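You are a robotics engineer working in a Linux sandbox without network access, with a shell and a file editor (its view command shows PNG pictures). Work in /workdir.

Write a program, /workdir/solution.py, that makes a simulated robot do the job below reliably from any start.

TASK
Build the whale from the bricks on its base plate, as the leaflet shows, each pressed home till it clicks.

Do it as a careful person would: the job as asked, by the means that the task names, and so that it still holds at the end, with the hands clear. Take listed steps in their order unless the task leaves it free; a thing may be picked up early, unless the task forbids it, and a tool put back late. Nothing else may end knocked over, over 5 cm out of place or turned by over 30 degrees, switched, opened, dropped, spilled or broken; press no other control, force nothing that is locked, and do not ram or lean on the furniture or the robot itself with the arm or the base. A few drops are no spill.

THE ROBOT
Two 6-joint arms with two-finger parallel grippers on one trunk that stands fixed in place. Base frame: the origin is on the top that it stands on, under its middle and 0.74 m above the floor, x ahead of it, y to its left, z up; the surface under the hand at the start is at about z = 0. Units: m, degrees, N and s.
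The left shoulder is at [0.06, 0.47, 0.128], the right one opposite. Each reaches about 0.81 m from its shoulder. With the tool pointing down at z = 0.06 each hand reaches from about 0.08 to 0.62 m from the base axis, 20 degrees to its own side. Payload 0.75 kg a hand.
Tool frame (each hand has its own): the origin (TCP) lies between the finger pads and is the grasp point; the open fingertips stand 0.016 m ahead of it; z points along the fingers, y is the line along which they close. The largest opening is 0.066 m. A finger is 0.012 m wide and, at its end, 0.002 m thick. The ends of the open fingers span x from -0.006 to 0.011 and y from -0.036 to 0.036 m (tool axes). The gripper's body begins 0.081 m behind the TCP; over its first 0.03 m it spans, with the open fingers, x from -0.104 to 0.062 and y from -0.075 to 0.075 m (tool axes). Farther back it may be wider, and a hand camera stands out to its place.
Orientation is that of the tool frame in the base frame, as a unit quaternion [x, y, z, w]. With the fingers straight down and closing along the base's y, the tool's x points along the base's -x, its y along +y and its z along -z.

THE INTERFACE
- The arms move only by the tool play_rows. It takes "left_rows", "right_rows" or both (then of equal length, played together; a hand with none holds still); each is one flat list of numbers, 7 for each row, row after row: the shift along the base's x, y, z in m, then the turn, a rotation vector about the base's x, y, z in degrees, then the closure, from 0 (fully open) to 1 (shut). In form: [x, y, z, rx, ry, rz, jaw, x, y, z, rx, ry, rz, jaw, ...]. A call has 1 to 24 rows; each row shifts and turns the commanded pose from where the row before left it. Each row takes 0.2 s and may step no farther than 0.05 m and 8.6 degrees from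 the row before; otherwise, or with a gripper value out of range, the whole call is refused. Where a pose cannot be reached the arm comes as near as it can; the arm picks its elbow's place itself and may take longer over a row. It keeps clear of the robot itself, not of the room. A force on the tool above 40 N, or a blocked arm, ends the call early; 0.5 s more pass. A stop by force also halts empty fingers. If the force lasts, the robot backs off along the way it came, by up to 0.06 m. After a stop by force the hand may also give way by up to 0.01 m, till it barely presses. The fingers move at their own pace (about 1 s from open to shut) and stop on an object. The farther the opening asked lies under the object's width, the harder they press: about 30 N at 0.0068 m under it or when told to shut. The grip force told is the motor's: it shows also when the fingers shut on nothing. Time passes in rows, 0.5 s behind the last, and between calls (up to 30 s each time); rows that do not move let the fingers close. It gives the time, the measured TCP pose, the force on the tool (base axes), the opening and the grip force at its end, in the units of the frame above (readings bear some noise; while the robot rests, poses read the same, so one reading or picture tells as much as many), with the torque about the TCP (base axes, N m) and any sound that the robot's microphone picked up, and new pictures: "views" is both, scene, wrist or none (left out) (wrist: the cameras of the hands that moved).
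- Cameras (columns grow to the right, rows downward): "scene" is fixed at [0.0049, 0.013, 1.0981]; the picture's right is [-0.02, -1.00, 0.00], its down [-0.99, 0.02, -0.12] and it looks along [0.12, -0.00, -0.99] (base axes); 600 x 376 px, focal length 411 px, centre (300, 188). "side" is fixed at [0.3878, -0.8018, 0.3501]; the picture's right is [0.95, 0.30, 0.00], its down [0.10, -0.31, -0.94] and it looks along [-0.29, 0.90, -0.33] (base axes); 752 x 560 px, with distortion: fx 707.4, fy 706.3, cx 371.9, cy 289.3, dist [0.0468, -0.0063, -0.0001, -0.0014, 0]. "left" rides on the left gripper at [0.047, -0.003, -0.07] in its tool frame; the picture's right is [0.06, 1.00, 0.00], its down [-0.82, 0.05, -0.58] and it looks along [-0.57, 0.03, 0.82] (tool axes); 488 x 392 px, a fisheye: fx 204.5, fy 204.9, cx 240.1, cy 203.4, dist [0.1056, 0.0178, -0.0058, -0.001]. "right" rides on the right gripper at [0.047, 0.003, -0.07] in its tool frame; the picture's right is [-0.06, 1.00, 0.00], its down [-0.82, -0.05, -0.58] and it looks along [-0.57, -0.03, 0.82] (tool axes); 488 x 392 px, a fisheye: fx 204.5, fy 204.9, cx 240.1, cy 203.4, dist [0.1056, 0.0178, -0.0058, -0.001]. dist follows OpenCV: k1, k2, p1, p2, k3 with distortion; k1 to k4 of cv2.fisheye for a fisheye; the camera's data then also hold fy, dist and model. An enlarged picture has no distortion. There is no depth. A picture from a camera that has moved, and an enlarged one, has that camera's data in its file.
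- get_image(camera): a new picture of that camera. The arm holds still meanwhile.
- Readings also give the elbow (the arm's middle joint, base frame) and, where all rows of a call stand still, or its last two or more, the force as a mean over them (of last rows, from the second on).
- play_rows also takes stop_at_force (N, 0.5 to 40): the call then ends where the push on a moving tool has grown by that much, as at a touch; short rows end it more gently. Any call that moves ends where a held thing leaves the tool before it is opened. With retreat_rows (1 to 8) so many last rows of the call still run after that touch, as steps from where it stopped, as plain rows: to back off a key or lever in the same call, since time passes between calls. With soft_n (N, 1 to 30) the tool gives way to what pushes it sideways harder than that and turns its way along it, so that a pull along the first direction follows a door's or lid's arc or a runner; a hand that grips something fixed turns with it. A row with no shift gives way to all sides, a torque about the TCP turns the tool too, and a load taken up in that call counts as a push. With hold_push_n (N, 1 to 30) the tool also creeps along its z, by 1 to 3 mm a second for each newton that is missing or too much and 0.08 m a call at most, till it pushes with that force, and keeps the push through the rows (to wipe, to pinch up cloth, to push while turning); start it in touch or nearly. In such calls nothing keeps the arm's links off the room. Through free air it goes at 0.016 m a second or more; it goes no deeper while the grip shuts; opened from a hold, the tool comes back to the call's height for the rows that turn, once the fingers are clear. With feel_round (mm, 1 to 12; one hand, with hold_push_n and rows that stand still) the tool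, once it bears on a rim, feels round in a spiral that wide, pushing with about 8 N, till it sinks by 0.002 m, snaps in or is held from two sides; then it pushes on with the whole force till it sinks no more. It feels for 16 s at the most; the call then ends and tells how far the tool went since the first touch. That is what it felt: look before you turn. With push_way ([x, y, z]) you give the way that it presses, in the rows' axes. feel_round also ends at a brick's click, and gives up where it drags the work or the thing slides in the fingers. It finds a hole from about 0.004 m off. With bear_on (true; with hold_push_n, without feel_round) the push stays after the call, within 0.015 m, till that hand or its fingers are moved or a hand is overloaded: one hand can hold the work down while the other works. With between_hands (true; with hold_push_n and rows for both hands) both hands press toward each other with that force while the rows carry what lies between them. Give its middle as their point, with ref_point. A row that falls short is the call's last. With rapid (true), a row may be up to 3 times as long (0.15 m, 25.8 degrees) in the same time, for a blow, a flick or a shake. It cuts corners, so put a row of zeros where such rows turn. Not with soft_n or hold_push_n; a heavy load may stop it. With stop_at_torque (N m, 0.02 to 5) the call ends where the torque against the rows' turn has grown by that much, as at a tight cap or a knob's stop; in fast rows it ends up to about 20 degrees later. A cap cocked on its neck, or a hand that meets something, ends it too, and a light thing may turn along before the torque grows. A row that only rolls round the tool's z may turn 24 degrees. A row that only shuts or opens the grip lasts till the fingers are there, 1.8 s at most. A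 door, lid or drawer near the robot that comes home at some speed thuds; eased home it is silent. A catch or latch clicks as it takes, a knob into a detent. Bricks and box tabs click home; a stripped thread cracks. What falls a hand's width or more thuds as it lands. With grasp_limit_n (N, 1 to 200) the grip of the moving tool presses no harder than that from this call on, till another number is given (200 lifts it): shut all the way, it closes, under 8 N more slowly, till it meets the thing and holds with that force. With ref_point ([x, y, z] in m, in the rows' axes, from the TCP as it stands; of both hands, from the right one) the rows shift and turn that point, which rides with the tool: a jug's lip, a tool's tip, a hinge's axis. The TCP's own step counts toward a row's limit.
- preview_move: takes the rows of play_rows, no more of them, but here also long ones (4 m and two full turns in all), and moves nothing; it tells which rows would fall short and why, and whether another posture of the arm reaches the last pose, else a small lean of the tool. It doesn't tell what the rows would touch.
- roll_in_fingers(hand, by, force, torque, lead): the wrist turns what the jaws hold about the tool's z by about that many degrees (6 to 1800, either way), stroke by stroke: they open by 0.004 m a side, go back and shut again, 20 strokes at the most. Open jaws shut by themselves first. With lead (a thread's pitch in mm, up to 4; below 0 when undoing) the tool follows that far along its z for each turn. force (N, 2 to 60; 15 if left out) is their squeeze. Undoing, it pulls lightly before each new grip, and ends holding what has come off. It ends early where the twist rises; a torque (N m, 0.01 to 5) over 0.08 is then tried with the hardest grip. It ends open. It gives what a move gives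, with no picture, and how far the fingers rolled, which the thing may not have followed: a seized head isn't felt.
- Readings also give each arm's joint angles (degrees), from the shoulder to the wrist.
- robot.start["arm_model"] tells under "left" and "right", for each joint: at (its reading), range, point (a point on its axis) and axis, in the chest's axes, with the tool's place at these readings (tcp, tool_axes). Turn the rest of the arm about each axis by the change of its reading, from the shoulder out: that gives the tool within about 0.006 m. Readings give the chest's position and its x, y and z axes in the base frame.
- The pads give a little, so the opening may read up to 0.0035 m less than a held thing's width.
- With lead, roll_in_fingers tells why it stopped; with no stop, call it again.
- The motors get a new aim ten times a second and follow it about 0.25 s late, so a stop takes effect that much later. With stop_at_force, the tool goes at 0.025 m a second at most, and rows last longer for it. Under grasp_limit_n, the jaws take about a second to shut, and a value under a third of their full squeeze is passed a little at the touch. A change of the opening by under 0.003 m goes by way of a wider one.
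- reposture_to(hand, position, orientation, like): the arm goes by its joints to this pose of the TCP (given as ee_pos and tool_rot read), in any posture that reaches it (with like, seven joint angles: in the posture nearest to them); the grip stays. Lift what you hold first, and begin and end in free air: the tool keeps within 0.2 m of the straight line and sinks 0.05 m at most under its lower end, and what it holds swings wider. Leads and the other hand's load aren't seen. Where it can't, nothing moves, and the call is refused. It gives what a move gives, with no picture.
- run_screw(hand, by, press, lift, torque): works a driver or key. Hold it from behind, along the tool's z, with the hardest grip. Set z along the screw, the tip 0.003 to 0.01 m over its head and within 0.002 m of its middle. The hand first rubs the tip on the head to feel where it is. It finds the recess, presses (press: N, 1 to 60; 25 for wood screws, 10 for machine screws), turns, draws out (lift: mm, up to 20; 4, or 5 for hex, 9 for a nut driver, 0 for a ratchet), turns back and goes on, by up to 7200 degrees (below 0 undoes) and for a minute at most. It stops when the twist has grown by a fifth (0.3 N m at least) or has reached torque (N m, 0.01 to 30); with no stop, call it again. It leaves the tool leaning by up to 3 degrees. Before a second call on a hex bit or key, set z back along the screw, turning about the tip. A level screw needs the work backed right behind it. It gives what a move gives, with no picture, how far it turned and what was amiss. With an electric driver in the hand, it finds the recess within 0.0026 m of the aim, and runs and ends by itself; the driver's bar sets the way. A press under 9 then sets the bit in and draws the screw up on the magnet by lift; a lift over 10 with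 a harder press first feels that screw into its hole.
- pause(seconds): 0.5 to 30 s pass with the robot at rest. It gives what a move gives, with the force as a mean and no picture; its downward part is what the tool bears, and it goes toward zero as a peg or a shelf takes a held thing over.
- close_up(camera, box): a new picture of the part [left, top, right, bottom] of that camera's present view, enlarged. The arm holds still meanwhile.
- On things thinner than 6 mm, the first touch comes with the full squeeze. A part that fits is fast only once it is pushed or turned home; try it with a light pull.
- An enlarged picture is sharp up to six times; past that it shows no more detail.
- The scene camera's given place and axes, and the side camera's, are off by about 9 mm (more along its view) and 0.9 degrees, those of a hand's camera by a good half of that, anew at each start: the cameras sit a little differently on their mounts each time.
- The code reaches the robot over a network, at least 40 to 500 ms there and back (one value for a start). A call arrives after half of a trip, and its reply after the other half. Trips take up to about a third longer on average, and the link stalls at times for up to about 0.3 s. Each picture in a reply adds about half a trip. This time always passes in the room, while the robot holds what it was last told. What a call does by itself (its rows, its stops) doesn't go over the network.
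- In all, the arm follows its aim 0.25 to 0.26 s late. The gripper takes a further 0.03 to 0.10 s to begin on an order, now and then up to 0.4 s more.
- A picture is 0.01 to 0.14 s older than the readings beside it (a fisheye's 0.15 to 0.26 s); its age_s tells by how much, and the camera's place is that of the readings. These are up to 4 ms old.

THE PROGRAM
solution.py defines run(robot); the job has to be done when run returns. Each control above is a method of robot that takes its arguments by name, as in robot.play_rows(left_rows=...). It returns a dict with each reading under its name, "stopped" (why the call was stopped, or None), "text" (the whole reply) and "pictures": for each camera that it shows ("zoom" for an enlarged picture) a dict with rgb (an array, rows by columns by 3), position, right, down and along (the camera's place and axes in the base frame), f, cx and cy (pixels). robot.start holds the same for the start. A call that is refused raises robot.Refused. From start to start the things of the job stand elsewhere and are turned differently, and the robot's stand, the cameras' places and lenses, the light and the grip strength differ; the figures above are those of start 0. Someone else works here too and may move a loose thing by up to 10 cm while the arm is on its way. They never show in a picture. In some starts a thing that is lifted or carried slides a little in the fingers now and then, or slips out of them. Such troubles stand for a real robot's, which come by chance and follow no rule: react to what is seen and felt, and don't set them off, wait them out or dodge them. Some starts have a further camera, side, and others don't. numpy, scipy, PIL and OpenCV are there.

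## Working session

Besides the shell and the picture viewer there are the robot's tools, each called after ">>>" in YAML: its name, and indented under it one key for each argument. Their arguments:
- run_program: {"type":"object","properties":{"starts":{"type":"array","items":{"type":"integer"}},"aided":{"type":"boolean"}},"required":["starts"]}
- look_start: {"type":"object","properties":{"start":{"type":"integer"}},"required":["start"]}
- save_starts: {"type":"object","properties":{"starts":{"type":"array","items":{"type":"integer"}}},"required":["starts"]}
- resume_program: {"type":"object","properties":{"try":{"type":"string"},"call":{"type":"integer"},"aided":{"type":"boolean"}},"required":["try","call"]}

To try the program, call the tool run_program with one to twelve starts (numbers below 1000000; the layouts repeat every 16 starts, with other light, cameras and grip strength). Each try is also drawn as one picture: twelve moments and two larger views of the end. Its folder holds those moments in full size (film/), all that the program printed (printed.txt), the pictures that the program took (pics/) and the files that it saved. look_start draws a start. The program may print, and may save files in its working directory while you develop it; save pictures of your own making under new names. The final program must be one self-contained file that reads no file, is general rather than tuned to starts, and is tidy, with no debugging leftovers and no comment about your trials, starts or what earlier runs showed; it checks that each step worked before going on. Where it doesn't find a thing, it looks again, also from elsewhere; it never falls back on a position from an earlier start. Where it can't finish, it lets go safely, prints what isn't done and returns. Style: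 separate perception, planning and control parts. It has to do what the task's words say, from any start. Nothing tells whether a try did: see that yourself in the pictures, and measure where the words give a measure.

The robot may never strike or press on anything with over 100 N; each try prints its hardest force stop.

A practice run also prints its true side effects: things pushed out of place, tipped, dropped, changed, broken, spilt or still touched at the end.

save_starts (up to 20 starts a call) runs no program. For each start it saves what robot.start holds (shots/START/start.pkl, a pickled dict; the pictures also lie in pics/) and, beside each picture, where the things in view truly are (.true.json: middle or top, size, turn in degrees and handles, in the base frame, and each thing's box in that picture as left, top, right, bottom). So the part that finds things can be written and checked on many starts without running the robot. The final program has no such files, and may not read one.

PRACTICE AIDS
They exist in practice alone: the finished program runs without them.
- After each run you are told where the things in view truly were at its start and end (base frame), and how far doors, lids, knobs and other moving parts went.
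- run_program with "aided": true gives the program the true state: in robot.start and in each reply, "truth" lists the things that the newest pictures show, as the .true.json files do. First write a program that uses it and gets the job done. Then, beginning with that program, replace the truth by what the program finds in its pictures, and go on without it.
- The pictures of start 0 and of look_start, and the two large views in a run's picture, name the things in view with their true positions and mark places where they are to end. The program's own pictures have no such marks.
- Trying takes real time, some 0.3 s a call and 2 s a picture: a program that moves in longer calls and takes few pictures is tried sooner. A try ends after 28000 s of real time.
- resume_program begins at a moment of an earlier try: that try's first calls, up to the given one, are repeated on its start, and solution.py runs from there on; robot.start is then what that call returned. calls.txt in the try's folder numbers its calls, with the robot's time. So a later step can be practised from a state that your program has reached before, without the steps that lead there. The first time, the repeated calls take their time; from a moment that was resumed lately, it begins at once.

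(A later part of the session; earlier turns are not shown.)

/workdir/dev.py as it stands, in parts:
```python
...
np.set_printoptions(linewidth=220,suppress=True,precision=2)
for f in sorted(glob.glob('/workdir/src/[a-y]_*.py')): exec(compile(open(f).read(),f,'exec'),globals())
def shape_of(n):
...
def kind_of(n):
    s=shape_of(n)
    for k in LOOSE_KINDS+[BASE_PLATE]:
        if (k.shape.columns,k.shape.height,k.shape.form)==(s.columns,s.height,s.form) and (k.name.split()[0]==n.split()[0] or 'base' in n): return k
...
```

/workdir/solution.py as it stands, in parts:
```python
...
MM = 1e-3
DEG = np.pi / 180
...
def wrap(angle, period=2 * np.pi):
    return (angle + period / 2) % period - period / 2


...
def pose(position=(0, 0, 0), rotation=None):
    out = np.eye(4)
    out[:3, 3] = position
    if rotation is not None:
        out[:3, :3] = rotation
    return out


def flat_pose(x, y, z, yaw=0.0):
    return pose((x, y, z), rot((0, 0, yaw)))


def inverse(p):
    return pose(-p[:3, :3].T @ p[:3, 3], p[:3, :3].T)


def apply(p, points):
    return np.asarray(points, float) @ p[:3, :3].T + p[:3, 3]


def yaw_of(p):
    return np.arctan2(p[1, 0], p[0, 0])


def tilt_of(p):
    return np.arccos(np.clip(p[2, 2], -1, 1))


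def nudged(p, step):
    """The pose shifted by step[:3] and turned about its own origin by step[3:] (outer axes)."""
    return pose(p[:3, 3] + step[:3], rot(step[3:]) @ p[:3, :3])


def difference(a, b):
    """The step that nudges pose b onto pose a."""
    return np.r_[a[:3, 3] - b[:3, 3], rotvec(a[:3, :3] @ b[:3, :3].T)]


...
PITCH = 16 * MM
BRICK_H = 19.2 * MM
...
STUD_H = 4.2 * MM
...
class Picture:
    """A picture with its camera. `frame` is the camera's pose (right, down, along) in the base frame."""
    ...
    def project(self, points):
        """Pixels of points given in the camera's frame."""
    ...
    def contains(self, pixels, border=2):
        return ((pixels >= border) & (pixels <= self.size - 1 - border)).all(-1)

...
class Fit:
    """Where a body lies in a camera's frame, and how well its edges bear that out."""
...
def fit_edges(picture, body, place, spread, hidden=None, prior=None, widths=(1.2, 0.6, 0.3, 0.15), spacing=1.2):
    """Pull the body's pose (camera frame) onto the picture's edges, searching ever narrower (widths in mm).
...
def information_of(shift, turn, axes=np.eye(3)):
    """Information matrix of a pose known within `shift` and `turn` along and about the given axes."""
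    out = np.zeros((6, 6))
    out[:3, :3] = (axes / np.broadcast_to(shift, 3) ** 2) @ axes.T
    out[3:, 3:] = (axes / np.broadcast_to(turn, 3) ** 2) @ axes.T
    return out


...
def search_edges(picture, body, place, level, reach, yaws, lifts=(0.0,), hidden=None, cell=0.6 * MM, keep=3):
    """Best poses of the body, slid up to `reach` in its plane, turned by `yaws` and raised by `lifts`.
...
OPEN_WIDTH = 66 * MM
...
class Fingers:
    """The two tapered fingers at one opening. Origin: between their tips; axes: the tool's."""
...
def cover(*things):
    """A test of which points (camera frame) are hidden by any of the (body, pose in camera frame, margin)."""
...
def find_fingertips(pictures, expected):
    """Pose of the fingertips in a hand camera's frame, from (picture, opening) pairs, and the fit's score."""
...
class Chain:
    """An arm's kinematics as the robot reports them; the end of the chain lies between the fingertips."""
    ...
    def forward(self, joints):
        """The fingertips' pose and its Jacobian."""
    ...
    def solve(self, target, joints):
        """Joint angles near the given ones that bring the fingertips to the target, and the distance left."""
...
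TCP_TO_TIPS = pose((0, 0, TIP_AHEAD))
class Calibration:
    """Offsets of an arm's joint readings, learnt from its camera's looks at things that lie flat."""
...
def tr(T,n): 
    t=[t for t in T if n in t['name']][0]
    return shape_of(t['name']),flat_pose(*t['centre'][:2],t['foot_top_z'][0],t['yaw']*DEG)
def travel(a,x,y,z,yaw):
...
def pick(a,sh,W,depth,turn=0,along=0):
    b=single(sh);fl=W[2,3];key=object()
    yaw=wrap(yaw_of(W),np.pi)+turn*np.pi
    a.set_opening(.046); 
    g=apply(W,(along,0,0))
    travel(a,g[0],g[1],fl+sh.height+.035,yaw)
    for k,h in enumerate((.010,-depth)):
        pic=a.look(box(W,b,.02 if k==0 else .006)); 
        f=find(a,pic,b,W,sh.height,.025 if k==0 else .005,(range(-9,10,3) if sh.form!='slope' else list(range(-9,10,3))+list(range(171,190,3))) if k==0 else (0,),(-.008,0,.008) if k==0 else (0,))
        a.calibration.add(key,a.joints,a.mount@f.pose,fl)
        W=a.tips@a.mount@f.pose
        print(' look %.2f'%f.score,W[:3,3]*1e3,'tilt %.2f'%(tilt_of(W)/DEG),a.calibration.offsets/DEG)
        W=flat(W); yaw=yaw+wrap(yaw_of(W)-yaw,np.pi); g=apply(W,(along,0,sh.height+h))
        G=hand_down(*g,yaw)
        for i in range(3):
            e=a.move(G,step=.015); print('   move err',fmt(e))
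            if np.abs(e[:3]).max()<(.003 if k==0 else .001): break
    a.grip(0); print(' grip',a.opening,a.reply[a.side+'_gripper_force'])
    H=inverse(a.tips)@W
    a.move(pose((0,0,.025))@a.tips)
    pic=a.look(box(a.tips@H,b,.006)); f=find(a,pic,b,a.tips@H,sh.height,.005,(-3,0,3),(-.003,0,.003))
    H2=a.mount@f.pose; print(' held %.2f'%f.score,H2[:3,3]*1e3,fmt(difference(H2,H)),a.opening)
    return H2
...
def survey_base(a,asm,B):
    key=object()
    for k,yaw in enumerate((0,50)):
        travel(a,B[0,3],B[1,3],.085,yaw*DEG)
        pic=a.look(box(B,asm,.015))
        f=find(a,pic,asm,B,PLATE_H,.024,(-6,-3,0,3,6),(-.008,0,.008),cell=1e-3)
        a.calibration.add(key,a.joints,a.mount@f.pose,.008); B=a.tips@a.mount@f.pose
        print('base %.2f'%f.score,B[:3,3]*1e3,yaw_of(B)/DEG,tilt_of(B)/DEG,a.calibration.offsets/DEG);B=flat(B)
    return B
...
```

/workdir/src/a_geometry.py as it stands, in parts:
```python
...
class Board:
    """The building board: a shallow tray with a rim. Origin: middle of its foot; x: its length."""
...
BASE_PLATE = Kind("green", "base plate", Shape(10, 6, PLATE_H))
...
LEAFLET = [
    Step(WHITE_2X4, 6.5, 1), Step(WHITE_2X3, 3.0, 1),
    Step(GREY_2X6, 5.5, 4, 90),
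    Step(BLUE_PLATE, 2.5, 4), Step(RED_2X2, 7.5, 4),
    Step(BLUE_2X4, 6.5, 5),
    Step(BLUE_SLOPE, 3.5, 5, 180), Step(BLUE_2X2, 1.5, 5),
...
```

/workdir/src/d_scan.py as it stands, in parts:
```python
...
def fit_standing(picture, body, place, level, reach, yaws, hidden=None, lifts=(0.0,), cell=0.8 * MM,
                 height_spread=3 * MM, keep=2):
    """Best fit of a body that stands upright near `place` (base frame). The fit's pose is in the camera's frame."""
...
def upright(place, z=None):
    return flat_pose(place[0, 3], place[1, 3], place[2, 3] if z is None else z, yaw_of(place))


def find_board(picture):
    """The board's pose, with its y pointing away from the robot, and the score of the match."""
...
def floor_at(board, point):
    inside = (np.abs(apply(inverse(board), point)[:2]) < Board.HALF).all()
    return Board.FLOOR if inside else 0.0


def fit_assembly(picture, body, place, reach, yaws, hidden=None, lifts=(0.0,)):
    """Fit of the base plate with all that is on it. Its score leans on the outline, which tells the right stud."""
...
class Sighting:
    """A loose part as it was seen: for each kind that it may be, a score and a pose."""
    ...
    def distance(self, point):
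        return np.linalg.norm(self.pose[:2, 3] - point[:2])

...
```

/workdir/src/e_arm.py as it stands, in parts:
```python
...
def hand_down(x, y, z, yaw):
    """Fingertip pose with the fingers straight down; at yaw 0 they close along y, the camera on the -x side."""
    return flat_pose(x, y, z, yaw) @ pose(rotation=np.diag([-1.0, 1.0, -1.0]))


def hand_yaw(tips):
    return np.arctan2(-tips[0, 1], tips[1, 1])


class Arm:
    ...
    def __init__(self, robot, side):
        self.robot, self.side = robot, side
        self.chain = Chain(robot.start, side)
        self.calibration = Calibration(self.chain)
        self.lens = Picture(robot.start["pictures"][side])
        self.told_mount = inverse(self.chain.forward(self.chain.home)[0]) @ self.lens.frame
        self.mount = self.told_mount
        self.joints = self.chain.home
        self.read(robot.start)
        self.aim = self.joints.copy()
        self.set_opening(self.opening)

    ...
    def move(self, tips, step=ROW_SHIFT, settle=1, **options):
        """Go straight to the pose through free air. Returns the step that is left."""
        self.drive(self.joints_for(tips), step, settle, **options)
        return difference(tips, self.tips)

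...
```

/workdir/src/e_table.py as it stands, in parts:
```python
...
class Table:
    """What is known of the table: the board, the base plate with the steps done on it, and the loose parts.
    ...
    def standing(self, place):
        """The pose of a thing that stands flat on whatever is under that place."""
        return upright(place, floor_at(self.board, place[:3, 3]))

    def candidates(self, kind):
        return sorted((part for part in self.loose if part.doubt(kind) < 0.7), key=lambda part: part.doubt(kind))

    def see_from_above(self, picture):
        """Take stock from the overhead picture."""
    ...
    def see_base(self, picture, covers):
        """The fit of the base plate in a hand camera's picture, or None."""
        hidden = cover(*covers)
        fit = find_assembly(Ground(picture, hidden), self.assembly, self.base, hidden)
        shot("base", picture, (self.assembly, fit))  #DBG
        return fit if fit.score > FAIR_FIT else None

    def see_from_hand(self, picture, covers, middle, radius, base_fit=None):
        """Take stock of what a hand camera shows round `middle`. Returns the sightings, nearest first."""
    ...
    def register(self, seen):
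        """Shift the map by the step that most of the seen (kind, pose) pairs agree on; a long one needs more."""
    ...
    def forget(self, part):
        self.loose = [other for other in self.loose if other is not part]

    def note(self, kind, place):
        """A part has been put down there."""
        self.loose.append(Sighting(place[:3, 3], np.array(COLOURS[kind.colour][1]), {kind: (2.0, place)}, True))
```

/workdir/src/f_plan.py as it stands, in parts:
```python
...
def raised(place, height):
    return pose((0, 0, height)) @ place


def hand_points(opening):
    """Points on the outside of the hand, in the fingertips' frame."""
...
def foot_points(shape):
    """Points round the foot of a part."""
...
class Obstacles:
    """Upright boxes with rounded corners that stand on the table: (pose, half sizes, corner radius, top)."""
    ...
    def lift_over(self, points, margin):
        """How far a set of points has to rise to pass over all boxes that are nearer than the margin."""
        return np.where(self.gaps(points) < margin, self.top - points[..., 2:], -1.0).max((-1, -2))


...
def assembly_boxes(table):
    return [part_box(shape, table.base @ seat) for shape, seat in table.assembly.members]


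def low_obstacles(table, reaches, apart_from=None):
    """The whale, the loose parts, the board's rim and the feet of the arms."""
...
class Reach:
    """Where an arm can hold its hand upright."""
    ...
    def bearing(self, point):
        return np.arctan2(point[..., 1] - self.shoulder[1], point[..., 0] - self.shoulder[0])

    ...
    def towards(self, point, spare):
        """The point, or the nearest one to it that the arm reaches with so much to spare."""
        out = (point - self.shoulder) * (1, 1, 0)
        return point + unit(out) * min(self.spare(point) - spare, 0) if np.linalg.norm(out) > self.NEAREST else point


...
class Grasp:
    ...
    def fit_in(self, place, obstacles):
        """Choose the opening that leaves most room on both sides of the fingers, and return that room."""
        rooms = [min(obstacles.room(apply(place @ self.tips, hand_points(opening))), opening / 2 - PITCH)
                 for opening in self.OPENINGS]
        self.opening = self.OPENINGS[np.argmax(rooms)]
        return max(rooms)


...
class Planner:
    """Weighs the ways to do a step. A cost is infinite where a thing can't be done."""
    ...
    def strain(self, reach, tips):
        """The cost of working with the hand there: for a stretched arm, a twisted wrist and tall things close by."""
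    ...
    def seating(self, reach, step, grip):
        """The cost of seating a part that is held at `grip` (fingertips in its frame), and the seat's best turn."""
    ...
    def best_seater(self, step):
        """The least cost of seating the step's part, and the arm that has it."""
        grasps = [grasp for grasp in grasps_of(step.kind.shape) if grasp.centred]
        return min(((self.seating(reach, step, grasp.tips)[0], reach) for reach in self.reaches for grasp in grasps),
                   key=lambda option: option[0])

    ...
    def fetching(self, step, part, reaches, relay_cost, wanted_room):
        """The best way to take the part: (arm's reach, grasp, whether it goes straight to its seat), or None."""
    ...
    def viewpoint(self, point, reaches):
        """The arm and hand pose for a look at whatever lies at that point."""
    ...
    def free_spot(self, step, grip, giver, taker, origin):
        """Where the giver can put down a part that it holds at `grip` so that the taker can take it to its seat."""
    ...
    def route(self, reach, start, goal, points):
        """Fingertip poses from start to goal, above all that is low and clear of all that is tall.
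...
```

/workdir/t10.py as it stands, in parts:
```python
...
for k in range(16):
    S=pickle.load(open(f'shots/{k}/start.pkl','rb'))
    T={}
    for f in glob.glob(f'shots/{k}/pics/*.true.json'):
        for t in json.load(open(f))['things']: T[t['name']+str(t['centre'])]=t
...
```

```bash
cd /workdir && rm src/e_arm.py && cat > src/g_arm.py <<'EOF'


# =============================================================================
# Control: one arm
# =============================================================================

class Setback(Exception):
    """Something did not go as planned."""


class Arm:
    """Moves the fingertips of one arm, allowing for the joints' offsets, friction and softness."""

    PLAY = np.array([0.28, 0.65, 0.35, 0.12, 0.15, 0.3]) * DEG
    FINEST = np.array([0.02, 0.04, 0.04, 0.04, 0.04, 0.1]) * DEG
    STIFFNESS = np.array([43, 265, 227, 10, 37, 10.4])
    SHOULDER, SHOULDER_AND_WRIST = 1, [1, 3, 4, 5]
    ROW_SHIFT, ROW_TURN, MOST_ROWS = 0.048, 8.4 * DEG, 24

    def __init__(self, robot, side):
        self.robot, self.side = robot, side
        self.chain = Chain(robot.start, side)
        self.reach = Reach(self.chain)
        self.calibration = Calibration(self.chain)
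        self.lens = Picture(robot.start["pictures"][side])
        self.told_mount = inverse(self.chain.forward(self.chain.home)[0]) @ self.lens.frame
        self.mount = self.told_mount
        self.aim = None
        self.load = self.held = None
        self.clicked = False
        self._read(robot.start)
        self.set_opening(self.opening)

    # --- state ---------------------------------------------------------------

    def _read(self, reply):
        tcp = pose(reply[self.side + "_ee_pos"], Rotation.from_quat(reply[self.side + "_tool_rot"]).as_matrix())
        guess = np.array(reply[self.side + "_joint angles"])[Chain.JOINTS] * DEG
        self.joints = self.chain.solve(tcp @ TCP_TO_TIPS, guess)[0]
        self.opening = reply[self.side + "_grip_width"]
        self._listen(reply)
        self.force = np.array(reply[self.side + "_force"])  #DBG
        STATE["clock"] = reply["clock"]  #DBG

    def _listen(self, reply):
        self.clicked |= any(line.startswith("heard") and "click" in line for line in reply["text"].splitlines())
        if "heard" in reply["text"]: log(*[l for l in reply["text"].splitlines() if "heard" in l])  #DBG

    def tips_at(self, joints):
        return self.chain.forward(joints + self.calibration.offsets)[0]

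    @property
    def tips(self):
        return self.tips_at(self.joints)

    @property
    def camera(self):
        return self.tips @ self.mount

    @property
    def grips_a_part(self):
        return self.closure == 1 and abs(self.opening - 2 * PITCH) < 5 * MM

    def outline(self):
        """Points round the hand and the part in it, in the fingertips' frame."""
        points = hand_points(max(self.opening, (1 - self.closure) * OPEN_WIDTH))
        return points if self.load is None else np.r_[points, apply(self.held, foot_points(self.load.shape))]

    def joints_for(self, tips, near):
        offsets = self.calibration.offsets
        return self.chain.solve(tips, near + offsets)[0] - offsets

    def trimmed(self, tips, near):
        """Joint angles that give the place and heading of `tips` by shoulder and wrist alone.

        These joints are the easiest to move by a fraction of a millimetre; the hand leans a little for it.
        """
        joints, free = near.copy(), np.ix_([0, 1, 2, 5], self.SHOULDER_AND_WRIST)
        for _ in range(2):
            now, jacobian = self.chain.forward(joints + self.calibration.offsets)
            joints[self.SHOULDER_AND_WRIST] += np.linalg.solve(jacobian[free], difference(tips, now)[[0, 1, 2, 5]])
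        return joints

    # --- rows ----------------------------------------------------------------

    def _aims(self, path):
        """The motors' aims along a path of joint angles: a turning joint is led by the play that friction leaves."""
        aims, last, lead, idle = [], self.joints, np.zeros(6), np.zeros(6)
        for joints in path:
            turning = np.abs(joints - last) > self.FINEST
            idle = np.where(turning, 0, idle + 1)
            lead = np.where(turning, np.sign(joints - last) * self.PLAY, lead * (idle < 2))
            last = np.where(turning, joints, last)
            aims.append(joints + lead)
        return aims

    def _play(self, aims, pressing=False, **options):
        """Play one row for each aim. The last aim is kept while the hand presses on something."""
        places = [self.chain.forward(joints)[0] @ inverse(TCP_TO_TIPS)
                  for joints in [self.joints if self.aim is None else self.aim] + aims]
        rows = []
        for here, there in zip(places, places[1:]):
            step = difference(there, here)
            count = 1 + int(max(np.linalg.norm(step[:3]) / self.ROW_SHIFT, np.linalg.norm(step[3:]) / self.ROW_TURN))
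            rows += [[*(step[:3] / count), *(step[3:] / count / DEG), self.closure]] * count
        self.aim = None
        for batch in np.array_split(rows, 1 + (len(rows) - 1) // self.MOST_ROWS):
            reply = self.robot.play_rows(**{self.side + "_rows": batch.ravel().tolist()}, **options)
            self._read(reply)
            if reply["stopped"]:
                raise Setback("the %s arm was stopped: %s" % (self.side, reply["stopped"]))
            if self.load is not None and not self.grips_a_part:
                raise Setback("the %s slipped out of the fingers" % self.load.name)
        self.aim = aims[-1] if pressing else None

    # --- in free air ---------------------------------------------------------

    def follow(self, places, step=0.04):
        """Carry the fingertips through the poses, by straight pieces."""
        path, here = [self.joints], self.tips
        for there in places:
            change = difference(there, here)
            count = 1 + int(max(np.linalg.norm(change[:3]) / step, np.linalg.norm(change[3:]) / (7.5 * DEG)))
            for k in range(1, count + 1):
                path.append(self.joints_for(nudged(here, change * k / count), path[-1]))
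            here = there
        self._play(self._aims(path[1:] + [path[-1]] * 2))
        log("  follow %s n%d miss %s F %s" % (self.side, len(path), show(difference(here, self.tips)), self.force))  #DBG

    def rise(self, height):
        self.follow([raised(self.tips, height)], 12 * MM)

    def trim(self, tips):
        self._play(self._aims([self.trimmed(tips, self.joints)] * 3))
        log("  trim miss %s" % show(difference(tips, self.tips)))  #DBG

    def set_opening(self, opening):
        """The fingers go to this opening with the next move."""
        self.closure = float(np.clip(1 - opening / OPEN_WIDTH, 0, 1))

    def grip(self, opening):
        self.set_opening(opening)
        self._play([self.joints])

    # --- in touch ------------------------------------------------------------

    def _give(self, force):
        """How far past their places the joints have to be aimed for the fingertips to push down with that force."""
        jacobian = self.chain.forward(self.joints + self.calibration.offsets)[1]
        return -force * jacobian[2] / self.STIFFNESS * (0, 1, 1, 0, 0, 0)

    def hop(self, tips, force, lift=3 * MM):
        """Lift clear by the shoulder, shift by the wrist, and come down at `tips` with a light force."""
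        goal = self.trimmed(tips, self.joints)
        clear, over = self.joints.copy(), self.trimmed(raised(tips, lift), goal)[self.SHOULDER]
        clear[self.SHOULDER] = min(clear[self.SHOULDER], over)
        above = goal.copy()
        above[self.SHOULDER] = clear[self.SHOULDER]
        aims = self._aims([clear] * (1 if self.aim is None else 2) + [above] * 3 + [(above + goal) / 2, goal])
        self._play(aims + [aims[-1] + self._give(force)], pressing=True)
        log("  hop way", (goal - clear) / DEG, "left", (goal - self.joints) / DEG, "F", self.force)  #DBG

    def press(self, force, travel):
        """Push straight down with that force, on a thing that may give way by `travel`."""
        start = self.joints if self.aim is None else self.aim
        aim = self.trimmed(raised(self.tips, -travel), self.joints) + self._give(force)
        aim[self.SHOULDER] += self.PLAY[self.SHOULDER]
        self._play(list(np.linspace(start, aim, 7)[1:]) + [aim], pressing=True)
        log("  press %.0f F" % force, self.force, "click", self.clicked)  #DBG

    def relax(self):
        if self.aim is not None:
            self._play(list(np.linspace(self.aim, self.joints, 4)[1:]))

    # --- the hand's camera ---------------------------------------------------

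    def look(self, points=None):
        """An enlarged picture of the given points (base frame), or of all that is under the hand."""
        middle, half = self.lens.size * (0.5, 0.36), 122
        if points is not None:
            pixels = self.lens.project(apply(inverse(self.camera), points))
            low, high = np.maximum(pixels.min(0) - 6, 0), np.minimum(pixels.max(0) + 6, self.lens.size)
            half = np.clip((high - low).max() / 2, 42, half)
            middle = np.clip((low + high) / 2, half + 16, self.lens.size - half - 16)
        reply = self.robot.close_up(camera=self.side, box=[int(v) for v in np.r_[middle - half, middle + half]])
        self._listen(reply)
        picture = Picture(reply["pictures"]["zoom"])
        self.joints = self.chain.solve(picture.frame @ inverse(self.told_mount), self.joints)[0]
        picture.frame = self.camera
        return picture

    def covers(self, margin=0.7 * MM):
        """What the hand itself hides from its camera: the fingers and the part between them."""
        back = inverse(self.mount)
        fingers = [(Fingers(self.opening), back, margin)]
        return fingers if self.load is None else fingers + [(self.load.body, back @ self.held, margin)]

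    def learn_from(self, fit, track=None, floor=None):
        """Correct the joints' offsets by a look at a flat thing; returns that thing's pose in the base frame."""
        self.calibration.add(object() if track is None else track, self.joints, self.mount @ fit.pose, floor)
        return self.camera @ fit.pose

    def find_own_fingers(self):
        """Measure where the camera sits on the hand; returns the score of the match."""
        pictures = []
        for opening in (60 * MM, 30 * MM):
            self.grip(opening)
            span = apply(self.tips, [(0, -0.045, 0), (0, 0.045, 0), (0, 0, -0.02)])
            pictures.append((self.look(span), self.opening))
        place, score = find_fingertips(pictures, inverse(self.told_mount))
        shot("fingers", pictures[0][0], (Fingers(pictures[0][1]), Fit(place, score)))  #DBG
        log("fingers %.2f" % score, show(difference(inverse(place), self.told_mount)))  #DBG
        return inverse(place), score
EOF
cat > src/h_build.py <<'EOF'


# =============================================================================
# Control: the job
# =============================================================================

def surroundings(place, shape, margin):
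    """The corners of a box round a part."""
    low, high = np.r_[-shape.half - margin, 0], np.r_[shape.half + margin, shape.height + STUD_H]
    return apply(place, list(itertools.product(*zip(low, high))))


def studs_under(table, step):
    """The studs that the step's part is to grip, in its seat's frame."""
    studs = np.concatenate([apply(inverse(step.seat) @ seat, np.c_[shape.studs, np.full(len(shape.studs), shape.height)])
                            for shape, seat in table.assembly.members])
    return studs[(np.abs(studs) < np.r_[step.kind.shape.half, MM]).all(1)]


def side_step(table, step):
    """A shift in the base plate's frame that keeps the step's part off its neighbour while it comes down."""
    for other in table.built:
        way = step.seat[0, 3] - other.seat[0, 3]
        beside = other.seat[2, 3] + other.kind.shape.height > step.seat[2, 3] + MM
        lengths = [np.abs(apply(s.seat, s.kind.shape.corners)[:, 0] - s.seat[0, 3]).max() for s in (step, other)]
        if beside and abs(way) < sum(lengths) + 3 * MM:
            return pose((np.sign(way) * 3 * MM, 0, 0))
    return np.eye(4)


class Builder:
    """Builds the whale step by step, checking each move with the cameras."""

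    ATTEMPTS = 6
    RELAY_COST = 1.3
    RESTING, ENTERED = STUD_H + 0.1 * MM, STUD_H - 0.5 * MM

    def __init__(self, robot):
        self.robot = robot
        self.arms = {arm.reach: arm for arm in (Arm(robot, "left"), Arm(robot, "right"))}
        self.table = Table()
        self.at_work = None
        self.wanted_room = Planner.LEAST_ROOM

    @property
    def planner(self):
        return Planner(self.table, list(self.arms))

    def persist(self, action, *arguments):
        """Do something, and try again after a setback."""
        for attempt in range(self.ATTEMPTS):
            try:
                if attempt:
                    self.recover()
                return action(*arguments)
            except Setback as setback:
                print("Setback:", setback)
                log("SETBACK", setback)  #DBG
        raise Setback("too many setbacks")

    def build(self):
        for arm in self.arms.values():
            self.park(arm)
        self.persist(self.survey)
        self.choose_heading()
        for arm in self.arms.values():
            self.persist(self.calibrate, arm)
        for step in LEAFLET:
            log("==== STEP", len(self.table.built), step.kind.name)  #DBG
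            self.wanted_room = Planner.LEAST_ROOM
            self.persist(self.add, step)
            self.table.built.append(step)
            save()  #DBG

    # --- getting about -------------------------------------------------------

    def park(self, arm):
        goal = hand_down(0.3, 1.02 * arm.reach.shoulder[1], 0.2, 0.0)
        if self.at_work is arm:
            self.travel(arm, goal)
            self.at_work = None
        elif np.linalg.norm(difference(goal, arm.tips)[:3]) > 0.03:
            arm.follow([raised(arm.tips, max(0.2 - arm.tips[2, 3], 0)), goal])

    def travel(self, arm, goal):
        if self.at_work not in (None, arm):
            self.park(self.at_work)
        self.at_work = arm
        log("travel", arm.side, show(goal))  #DBG
        arm.follow(self.planner.route(arm.reach, arm.tips, goal, arm.outline())[::2][:-1] + [goal], 0.045)
        if np.linalg.norm(difference(goal, arm.tips)[:3]) > 20 * MM:
            raise Setback("the %s hand did not get where it was sent" % arm.side)

    def recover(self):
        """Get the hand free and empty, and see what lies under it."""
        arm = self.at_work
        if arm is None:
            return
        load, arm.load = arm.load, None
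        arm.relax()
        arm.grip((1 - arm.closure) * OPEN_WIDTH)
        if load is not None and arm.grips_a_part:
            arm.load = load
            arm.rise(25 * MM)
            self.measure_grip(arm)
            self.put_down(arm, next(step for step in LEAFLET if step.kind is load), arm.reach)
        else:
            arm.grip(max(arm.opening + 4 * MM, 38 * MM))
            arm.rise(max(LOOSE_TOP + Planner.HOVER - arm.tips[2, 3], 15 * MM))
        self.scan(arm)

    # --- taking stock --------------------------------------------------------

    def overhead_picture(self):
        """The scene camera's picture, with the work area put together from enlarged tiles."""
        zoom = 4
        data = dict(self.robot.get_image(camera="scene")["pictures"]["scene"])
        whole = Picture(data)
        mosaic = cv2.resize(whole.rgb, None, fx=zoom, fy=zoom, interpolation=cv2.INTER_CUBIC)
        area = np.array([(x, y, 0) for x in np.arange(-0.06, 0.53, 0.02) for y in np.arange(-0.52, 0.6, 0.02)])
        pixels = whole.project(apply(inverse(whole.frame), area))
        size = whole.size // zoom
        for corner in np.unique(pixels[whole.contains(pixels)] // size, axis=0).astype(int) * size:
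            box = np.r_[corner, np.minimum(corner + size, whole.size)]
            tile = self.robot.close_up(camera="scene", box=box.tolist())["pictures"]["zoom"]["rgb"]
            piece = mosaic[box[1] * zoom:box[3] * zoom, box[0] * zoom:box[2] * zoom]
            tile = cv2.resize(tile, piece.shape[1::-1])
            piece[:] = np.clip(tile * (piece.mean((0, 1)) / np.maximum(tile.mean((0, 1)), 1)), 0, 255)
        data.update({key: data[key] * zoom for key in ("f", "fy", "cx", "cy") if key in data}, rgb=mosaic)
        return Picture(data)

    def survey(self):
        """Map the table from above, with both arms out of the way."""
        if self.at_work is not None:
            self.park(self.at_work)
        self.table.see_from_above(self.overhead_picture())
        for arm in self.arms.values():
            if self.table.base is None:
                self.table.see_from_above(Picture(self.robot.get_image(camera=arm.side)["pictures"][arm.side]))
        if self.table.base is None:
            raise Setback("the base plate is not to be seen")

    def choose_heading(self):
        """The bare base plate is alike from both ends: point the whale so that its seats are easiest to reach."""
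        options = []
        for _ in range(2):
            self.table.base = self.table.base @ flat_pose(0, 0, 0, np.pi)
            planner = self.planner
            options.append((sum(min(planner.best_seater(step)[0], 20) for step in LEAFLET), self.table.base))
        self.table.base = min(options, key=lambda option: option[0])[1]
        log("heading", [o[0] for o in options], show(self.table.base))  #DBG

    def calibrate(self, arm):
        """Find the fingers against the plain board, then the joints' offsets from two looks at the base plate."""
        side, best = np.sign(arm.reach.shoulder[1]), 0.0
        for along, turn in ((0.3, 0), (0.2, 15), (0.26, -15)):
            self.travel(arm, hand_down(*apply(self.table.board, (-side * along, -0.02, 0.1)), (turn - side * 90) * DEG))
            mount, score = arm.find_own_fingers()
            if score > best:
                arm.mount, best = mount, score
            if best > 0.9:
                break
        if best < 0.6:
            raise Setback("the %s camera does not show its fingers" % arm.side)
        arm.set_opening(OPEN_WIDTH)
        track = object()
        for turn in (-25 * DEG, 25 * DEG):
            yaw = arm.reach.bearing(self.table.base[:3, 3]) + turn
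            at = np.r_[self.table.base[:2, 3] - 0.02 * np.array([np.cos(yaw), np.sin(yaw)]), 0.1]
            self.travel(arm, hand_down(*arm.reach.towards(at, 40 * MM), yaw))
            picture = arm.look(surroundings(self.table.base, BASE_PLATE.shape, 60 * MM))
            fit = self.table.see_base(picture, arm.covers(2 * MM))
            if fit is None:
                self.survey()
                raise Setback("the base plate is not where it was")
            base = arm.learn_from(fit, track, Board.FLOOR)
            picture.frame = arm.camera
            log("calib %.2f" % fit.score, show(base), arm.calibration.offsets / DEG)  #DBG
            self.table.see_from_hand(picture, arm.covers(2 * MM), base[:3, 3], 0.17, fit)

    def scan(self, arm, radius=0.13):
        """Map what lies round the hand; returns what was seen, nearest first."""
        picture = arm.look()
        middle = arm.tips[:3, 3]
        sightings = self.table.see_from_hand(picture, arm.covers(2 * MM), middle, radius)
        for part in sightings:
            part.inspected = part.whole and part.distance(middle) < 0.06
        return sightings

    def search(self, kind):
        """Look for a missing part from above, then with the hands, first where the overhead camera sees least."""
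        self.survey()
        lookouts = []
        for reach, (x, y) in itertools.product(self.arms, ((0.07, 0.24), (0.24, 0.44), (0.13, 0.07), (0.24, 0.26),
                                                           (0.38, 0.42), (0.36, 0.22), (0.28, 0.05))):
            point = np.array([x, y * np.sign(reach.shoulder[1]), 0.13])
            near = np.linalg.norm(self.table.overview.points[..., :2] - point[:2], axis=2) < 0.09
            lookouts.append((self.table.overview.bare[near].mean(), reach, point))
        for _, reach, point in sorted(lookouts, key=lambda lookout: lookout[0]):
            if self.table.candidates(kind):
                return
            views = [hand_down(*point, yaw) for yaw in np.arange(-180, 180, 45) * DEG]
            planner = self.planner
            self.arms[reach].set_opening(OPEN_WIDTH)
            self.travel(self.arms[reach], min(views, key=lambda tips: planner.strain(reach, tips)))
            self.scan(self.arms[reach], 0.17)
        if not self.table.candidates(kind):
            raise Setback("no %s is to be found" % kind.name)

    # --- fetching a part -----------------------------------------------------

    def add(self, step):
        """Fetch the step's part and seat it; the other arm brings it nearer if need be."""
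        for relays in range(4):
            arm, part, grasp, direct = self.find(step, self.RELAY_COST * 4 ** relays)
            self.take(arm, part, grasp)
            if direct:
                return self.seat(arm, step)
            self.put_down(arm, step, self.planner.best_seater(step)[1])
        raise Setback("the %s can't be brought to its seat" % step.kind.name)

    def find(self, step, relay_cost):
        """Bring a hand over a part of the step's kind and make sure of it. Returns how to take it."""
        table, arm = self.table, None
        for _ in range(10):
            if not table.candidates(step.kind):
                self.search(step.kind)
                arm = None
            part, planner = table.candidates(step.kind)[0], self.planner
            if arm is not None and part.inspected and part.distance(arm.tips[:3, 3]) < 0.06:
                plan = planner.fetching(step, part, [arm.reach], relay_cost, self.wanted_room)
                if plan is not None:
                    log("plan", arm.side, "open", plan[1].opening, "centred", plan[1].centred, "direct", plan[2])  #DBG
                    return arm, part, plan[1], plan[2]
            plan = None
            if part.known and part.kind.shape.columns == step.kind.shape.columns:
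                plan = planner.fetching(step, part, list(self.arms), relay_cost, self.wanted_room)
            if plan is None:
                reach, tips = planner.viewpoint(part.pose[:3, 3], list(self.arms))
            else:
                reach, tips = plan[0], table.standing(part.pose) @ plan[1].tips
                tips[2, 3] = LOOSE_TOP + Planner.HOVER
            arm = self.arms[reach]
            arm.set_opening(OPEN_WIDTH if plan is None else 50 * MM)
            self.travel(arm, raised(tips, max(Obstacles(assembly_boxes(table)).lift_over(
                apply(tips, arm.outline()), 8 * MM) + HEADROOM, 0)))
            self.scan(arm)
            table.forget(part)
        raise Setback("no %s can be taken" % step.kind.name)

    def take(self, arm, part, grasp):
        kind, place = part.kind, upright(part.pose)
        goal = place @ grasp.tips
        over = raised(goal, place[2, 3] + kind.shape.height + STUD_H + 8 * MM - goal[2, 3])
        level = raised(goal, arm.tips[2, 3] - goal[2, 3])
        arm.set_opening(grasp.opening)
        if abs(wrap(hand_yaw(goal) - hand_yaw(arm.tips))) > 20 * DEG:
            self.travel(arm, level)
        arm.follow([level, over], 15 * MM)

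        picture = arm.look(surroundings(place, kind.shape, 8 * MM))
        fit = fit_standing(picture, kind.body, place, kind.shape.height, 7 * MM, np.arange(-6, 7, 3) * DEG,
                           cover(*arm.covers()), cell=0.6 * MM)
        shot("take", picture, (kind.body, fit))  #DBG
        log("take %.2f" % fit.score, show(difference(arm.camera @ fit.pose, place)), arm.calibration.offsets / DEG)  #DBG
        if fit.score < FAIR_FIT:
            raise Setback("the %s is no longer where it was" % kind.name)
        place = upright(arm.learn_from(fit, floor=floor_at(self.table.board, place[:3, 3])))
        goal = place @ grasp.tips
        arm.follow([raised(goal, arm.tips[2, 3] - goal[2, 3]), goal], 8 * MM)
        for _ in range(3):
            miss = difference(goal, arm.tips)
            if np.linalg.norm(miss[:2]) < 2 * MM and abs(miss[2]) < (0.9 * MM if kind.shape.height < BRICK_H else 2 * MM):
                break
            arm.trim(goal)
        if arm.tips[2, 3] - goal[2, 3] > 2.5 * MM:
            self.wanted_room += 1.5 * MM
            raise Setback("the fingers don't get down beside the %s" % kind.name)

        arm.grip(0.0)
        log("grip %.1f" % (arm.opening / MM), show(difference(goal, arm.tips)))  #DBG
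        if not arm.grips_a_part:
            raise Setback("the fingers missed the %s" % kind.name)
        arm.load, arm.held = kind, inverse(arm.tips) @ place
        arm.held[1, 3] = 0.0
        self.table.forget(part)
        arm.rise(22 * MM)
        self.measure_grip(arm)

    def measure_grip(self, arm, picture=None):
        """See how the part sits in the fingers; it may have slid."""
        kind, expected = arm.load, inverse(arm.mount) @ arm.held
        if picture is None:
            picture = arm.look(surroundings(arm.tips @ arm.held, kind.shape, 8 * MM))
        hidden = cover(*arm.covers()[:1])
        spread = information_of(8 * MM, 5 * DEG)
        fit = fit_edges(picture, kind.body, expected, spread, hidden)
        if fit.score < 0.6:
            found = search_edges(picture, kind.body, expected, kind.shape.height, 12 * MM, np.arange(-9, 10, 3) * DEG,
                                 (-4 * MM, 0, 4 * MM), hidden)
            fit = max([fit] + [fit_edges(picture, kind.body, place, spread, hidden) for _, place in found],
                      key=lambda item: item.score)
        shot("held", picture, (kind.body, fit))  #DBG
        log("  held %.2f" % fit.score, "slid", show(difference(arm.mount @ fit.pose, arm.held)), "at", (arm.mount @ fit.pose)[:3, 3] / MM)  #DBG
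        if fit.score < FAIR_FIT - 0.07:
            raise Setback("the %s is not to be seen in the fingers" % kind.name)
        arm.held = arm.mount @ fit.pose

    def put_down(self, arm, step, taker):
        """Lay the held part where the arm with the reach `taker` can take it again."""
        kind = arm.load
        place = self.planner.free_spot(step, inverse(arm.held), arm.reach, taker, arm.tips[:3, 3])
        if place is None:
            raise Setback("there is no room to put the %s down" % kind.name)
        log("put down", show(place))  #DBG
        self.travel(arm, raised(place, LOOSE_TOP + HEADROOM - place[2, 3]) @ inverse(arm.held))
        self.measure_grip(arm)
        goal = place @ inverse(arm.held)
        arm.follow([raised(goal, arm.tips[2, 3] - goal[2, 3]), raised(goal, 3 * MM)], 10 * MM)
        arm.press(2.0, max(arm.tips[2, 3] - goal[2, 3], 0))
        self.table.note(kind, arm.tips @ arm.held)
        self.let_go(arm, 44 * MM)

    def let_go(self, arm, opening):
        arm.load = None
        arm.relax()
        arm.grip(opening)
        arm.rise(26 * MM)

    # --- seating a part ------------------------------------------------------

    def hover(self, arm, step):
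        """Bring the held part over its seat. Returns the seat, as turned for this grip, and the base plate's pose."""
        table = self.table
        for _ in range(3):
            cost, seat = self.planner.seating(arm.reach, step, inverse(arm.held))
            if cost == np.inf:
                raise Setback("the seat of the %s is out of reach" % step.kind.name)
            expected = table.base
            goal = expected @ seat @ inverse(arm.held)
            lift = Obstacles(assembly_boxes(table)).lift_over(apply(goal, arm.outline()), 20 * MM)
            self.travel(arm, raised(goal, max(lift + HEADROOM, 20 * MM)))
            picture = arm.look(surroundings(expected, BASE_PLATE.shape, 15 * MM))
            self.measure_grip(arm, picture)
            fit = table.see_base(picture, arm.covers())
            if fit is None:
                raise Setback("the base plate is not where it was")
            base = arm.learn_from(fit, floor=Board.FLOOR)
            table.register([(BASE_PLATE, base)])
            log("hover %.2f" % fit.score, show(difference(base, expected)), arm.calibration.offsets / DEG)  #DBG
            if np.linalg.norm(difference(base @ seat, expected @ seat)[:2]) < 20 * MM:
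                return seat, base
        raise Setback("the base plate keeps moving")

    def measure_base(self, arm, picture, base, covers):
        """The base plate's pose, from a picture that shows it close to `base`."""
        assembly, hidden = self.table.assembly, cover(*covers)
        fit = fit_edges(picture, assembly, inverse(picture.frame) @ base, information_of(8 * MM, 3 * DEG), hidden)
        if fit.score < 0.55:
            fit = max(fit, fit_assembly(picture, assembly, base, 7 * MM, np.arange(-2, 3, 2) * DEG, hidden),
                      key=lambda item: item.score)
        shot("seat", picture, (assembly, fit))  #DBG
        log("  base %.2f" % fit.score, "moved", show(difference(picture.frame @ fit.pose, base)))  #DBG
        if fit.score < FAIR_FIT:
            raise Setback("the base plate is not where it was")
        self.table.base = self.table.standing(picture.frame @ fit.pose)
        return picture.frame @ fit.pose

    def seat(self, arm, step):
        """Set the part lightly on the studs till it is seen to lie right, then press it home and check it."""
        shape = step.kind.shape
        seat, base = self.hover(arm, step)
        studs = len(studs_under(self.table, step))
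        arm.clicked, presses, just_pressed = False, 0, False
        for _ in range(20):
            lies = inverse(base @ seat) @ arm.tips @ arm.held
            feet = np.c_[shape.outline, np.zeros(len(shape.outline))] * 0.75
            aside, height = np.linalg.norm((apply(lies, feet) - feet)[:, :2], axis=1).max(), lies[2, 3]
            log("lies", show(difference(lies, np.eye(4))), "aside %.2f" % (aside / MM))  #DBG
            rest = base @ seat @ pose((0, 0, self.RESTING)) @ inverse(arm.held)
            entered = height < self.ENTERED and aside < 2 * MM
            if entered and (arm.clicked or presses == 2):
                break
            if entered or (aside < 0.6 * MM and height < self.RESTING + 0.6 * MM and not just_pressed):
                arm.press(33 if entered and just_pressed else min(7 + 2.8 * studs, 30), max(height, 0))
                presses, just_pressed = presses + entered, True
                if arm.clicked:
                    break
            elif height < 12 * MM and tilt_of(inverse(rest) @ arm.tips_at(arm.trimmed(rest, arm.joints))) < 1.6 * DEG:
                arm.hop(rest, 3.0)
                just_pressed = False
            else:
                self.come_close(arm, rest, base @ side_step(self.table, step) @ inverse(base))
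                just_pressed = False
            picture = arm.look(surroundings(base @ seat, shape, 22 * MM))
            self.measure_grip(arm, picture)
            base = self.measure_base(arm, picture, base, arm.covers())
        else:
            raise Setback("the %s does not find its studs" % step.kind.name)
        self.let_go(arm, 37 * MM)
        self.make_sure(arm, step, base)

    def come_close(self, arm, rest, aside):
        """Go to just above `rest`, shifted aside, and leaning so that the wrist's last step sets the hand upright."""
        goal = arm.tips_at(arm.trimmed(raised(aside @ rest, 3.5 * MM), arm.joints_for(rest, arm.joints)))
        clear = raised(arm.tips, max(goal[2, 3] + 3 * MM - arm.tips[2, 3], 0))
        arm.follow([clear, raised(goal, clear[2, 3] - goal[2, 3]), goal], 8 * MM)

    def make_sure(self, arm, step, base):
        """See that the part is down on its seat; if it is not, push it home with the shut fingertips."""
        kind = step.kind
        for pushes in range(3):
            picture = arm.look(surroundings(base @ step.seat, kind.shape, 22 * MM))
            covers = arm.covers()
            others = covers + [(self.table.assembly, inverse(picture.frame) @ base, -0.3 * MM)]
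            fit = fit_standing(picture, kind.body, base @ step.seat, kind.shape.height, 5 * MM, (0.0,), cover(*others))
            shot("sure", picture, (kind.body, fit))  #DBG
            base = self.measure_base(arm, picture, base, covers + [(kind.body, fit.pose, 0.7 * MM)])
            lies = inverse(base @ step.seat) @ picture.frame @ fit.pose
            log("SURE %.2f" % fit.score, show(difference(lies, np.eye(4))), "click", arm.clicked)  #DBG
            if fit.score < FAIR_FIT - 0.07 or np.linalg.norm(lies[:2, 3]) > 3 * MM:
                break
            if lies[2, 3] < (1.5 * MM if arm.clicked else 0.5 * MM * pushes):
                return
            middle = studs_under(self.table, step).mean(0) - (6 * MM * (kind.shape.form == "slope"), 0, 0)
            top = hand_down(*apply(base @ step.seat, middle + (0, 0, kind.shape.height + lies[2, 3])), hand_yaw(arm.tips))
            arm.grip(0.0)
            arm.follow([raised(top, arm.tips[2, 3] - top[2, 3]), raised(top, STUD_H + 3 * MM)], 8 * MM)
            arm.hop(top, 3.0)
            arm.press(28 + 3 * pushes, max(lies[2, 3], 0))
            arm.relax()
            arm.rise(18 * MM)
            arm.grip(44 * MM)
        raise Setback("the %s is not seated" % kind.name)

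    def finish(self):
        """Put down what is still held and take the hand away."""
        arm = self.at_work
        if arm is not None:
            if arm.load is not None:
                self.persist(self.recover)
            self.park(arm)


def run(robot):
    builder = Builder(robot)
    for stage in (builder.build, builder.finish):
        try:
            stage()
        except (Setback, robot.Refused) as trouble:
            print("Stopped:", trouble)
        finally:  #DBG
            save()  #DBG
    left = [step.kind.name for step in LEAFLET[len(builder.table.built):]]
    print("Not placed: " + ", ".join(left) if left else "The whale is built.")
    print("clock", STATE["clock"])  #DBG
EOF
cat > src/z_debug.py <<'EOF'


import pickle
np.set_printoptions(linewidth=220, suppress=True, precision=2)
STATE = {"clock": 0, "shots": [], "log": [], "n": 0}
def log(*a): STATE["log"].append("%5.0f " % STATE["clock"] + " ".join(str(x) for x in a))
def show(p):
    if p is None: return "None"
    if np.ndim(p) == 1: return "(%.1f %.1f %.1f | %.1f %.1f %.1f)" % (*(p[:3] / MM), *(p[3:] / DEG))
    down = p[2, 2] < 0
    return "(%.0f %.0f %.1f y%.0f t%.1f)" % (*(p[:3, 3] / MM), (hand_yaw(p) if down else yaw_of(p)) / DEG, np.arccos(min(abs(p[2, 2]), 1)) / DEG)
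Sighting.__repr__ = lambda s: "%s%s %.2f %s" % ("" if s.whole else "~", s.kind.name if s.kind else "?", s.score, show(s.pose))
def _desc(b):
    if isinstance(b, Fingers): return b.gap * 2
    return [(s.columns, s.rows, s.height, s.form, p) for s, p in b.members]
def shot(tag, pic, *items):
    if getattr(pic, "shot", None) is None:
        pic.shot = dict(n=STATE["n"], tag=tag, jpg=cv2.imencode(".jpg", pic.rgb, [1, 93])[1], frame=pic.frame, focal=pic.focal, centre=pic.centre, model=pic.model, dist=pic.dist, items=[])
        STATE["shots"].append(pic.shot); STATE["n"] += 1
        log("  #%d %s" % (pic.shot["n"], tag))
    pic.shot["items"] += [(tag, _desc(b), f.pose, f.score) for b, f in items]
def save():
    open("log.txt", "w").write("\n".join(STATE["log"]) + "\n")
    if STATE["shots"]:
        pickle.dump(STATE["shots"], open("shots%03d.pkl" % STATE["shots"][0]["n"], "wb")); STATE["shots"] = []
EOF
cat > build.sh <<'EOF'
#!/bin/bash
cd /workdir
if [ "$1" = final ]; then cat src/[a-y]_*.py | grep -v '#DBG$' > solution.py
else cat src/[a-z]_*.py $1 > solution.py; fi
python3 -m py_compile solution.py && wc -l solution.py
EOF
chmod +x build.sh; ./build.sh
sed -i "s#src/\[a-y\]_#src/[a-z]_#" dev.py
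cat > t11.py <<'EOF'
from dev import *
import json
def truth_table(k):
    T=[]
    files=[pickle.load(open(f,'rb')) for f in glob.glob(f'runs/017_start{k+16}/log.pkl')]
    things=[t for L in files for t in L['truth']+L['start']['truth']]
    for f in glob.glob(f'shots/{k}/pics/*.true.json'): things+=json.load(open(f))['things']
    for t in things:
        if all(np.hypot(*(np.array(t['centre'][:2])-u['centre'][:2]))>.01 or t['name']!=u['name'] for u in T): T.append(t)
    S=pickle.load(open(f'shots/{k}/start.pkl','rb'))
    tb=Table()
    b=[t for t in T if 'board' in t['name']]
    tb.board=flat_pose(*b[0]['centre'][:2],0,b[0]['yaw']*DEG) if b else upright(find_board(Picture(S['pictures']['scene']))[0],0)
    for t in T:
        if 'base' in t['name']: tb.base=flat_pose(*t['centre'][:2],.008,t['yaw']*DEG)
        elif any(w in t['name'] for w in ('brick','plate')): tb.note(kind_of(t['name']),flat_pose(*t['centre'][:2],t['foot_top_z'][0],t['yaw']*DEG))
    return tb,[Reach(Chain(S,s)) for s in ('left','right')]
if __name__=='__main__':
  for k in range(16):
    tb,R=truth_table(k);t0=time.time();opts=[]
    for _ in range(2):
        tb.base=tb.base@flat_pose(0,0,0,np.pi);P=Planner(tb,R);opts.append((sum(min(P.best_seater(s)[0],20) for s in LEAFLET),tb.base))
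    tb.base=min(opts,key=lambda o:o[0])[1];o='%2d n%d %.1f:'%(k,len(tb.loose),min(o[0] for o in opts))
    for s in LEAFLET:
        P=Planner(tb,R);c=[p for p in tb.loose if p.kind is s.kind]
        if not c: o+=' none';tb.built.append(s);continue
        p=c[0];pl=P.fetching(s,p,R,1.3,.002)
        if pl is None: o+=' [BLOCKED %s]'%s.kind.name
        else:
            room=pl[1].fit_in(tb.standing(p.pose),low_obstacles(tb,R,p))
            o+=' %s%s%s'%('LR'[R.index(pl[0])],'' if pl[2] else '>' if pl[1].centred else '>!','' if room>.005 else '(%.1f)'%(room*1e3))
            tb.forget(p)
            if not pl[2]:
                P=Planner(tb,R);f=P.free_spot(s,pl[1].tips,pl[0],P.best_seater(s)[1],p.pose[:3,3])
                if f is None: o+='NOSPOT'
        tb.forget(p);tb.built.append(s)
    print(o,'t%.0f'%(time.time()-t0))
EOF
OMP_NUM_THREADS=1 python3 t11.py
```

```text
1932 solution.py
 0 n12 0.9: L>! L R L R R L R> L L L L t2
 1 n12 0.8: L> L> R L> R R R R L> R L> R t3
 2 n12 2.2: L L R L L(4.6) R [BLOCKED blue sloped brick] R L L L R t0
 3 n12 1.0: L L R L R R [BLOCKED blue sloped brick] L L L L R t0
 4 n12 0.5: L L L L R R L R L L L R t0
 5 n12 0.4: L> L> R R R R L> R L> L> L> R t4
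 6 n12 0.9: L> L R R(2.8) R R L R L L> [BLOCKED light blue round brick] R t1
 7 n12 0.7: L L> R L> L R L> R L> L> L R(4.3) t3
 8 n12 0.5: L L R L R R L R L L> L R t1
 9 n12 2.8: L L R> L R> R> L R> L L L R> t3
10 n12 1.1: L L L L R> R> L R> L L L R> t3
11 n12 4.3: L> L R L L> R L R> L L> L> R t3
12 n12 1.6: L L L L> L R> L R L> L L R> t3
13 n12 0.8: L> L> R L> R R L> R R L> L> R t4
14 n12 25.8: L> L> R L> R R L> L [BLOCKED grey 2x4 plate] R L> R t3
15 n12 0.8: L L R> L R>(3.0) L L R> L R> L L t2
```

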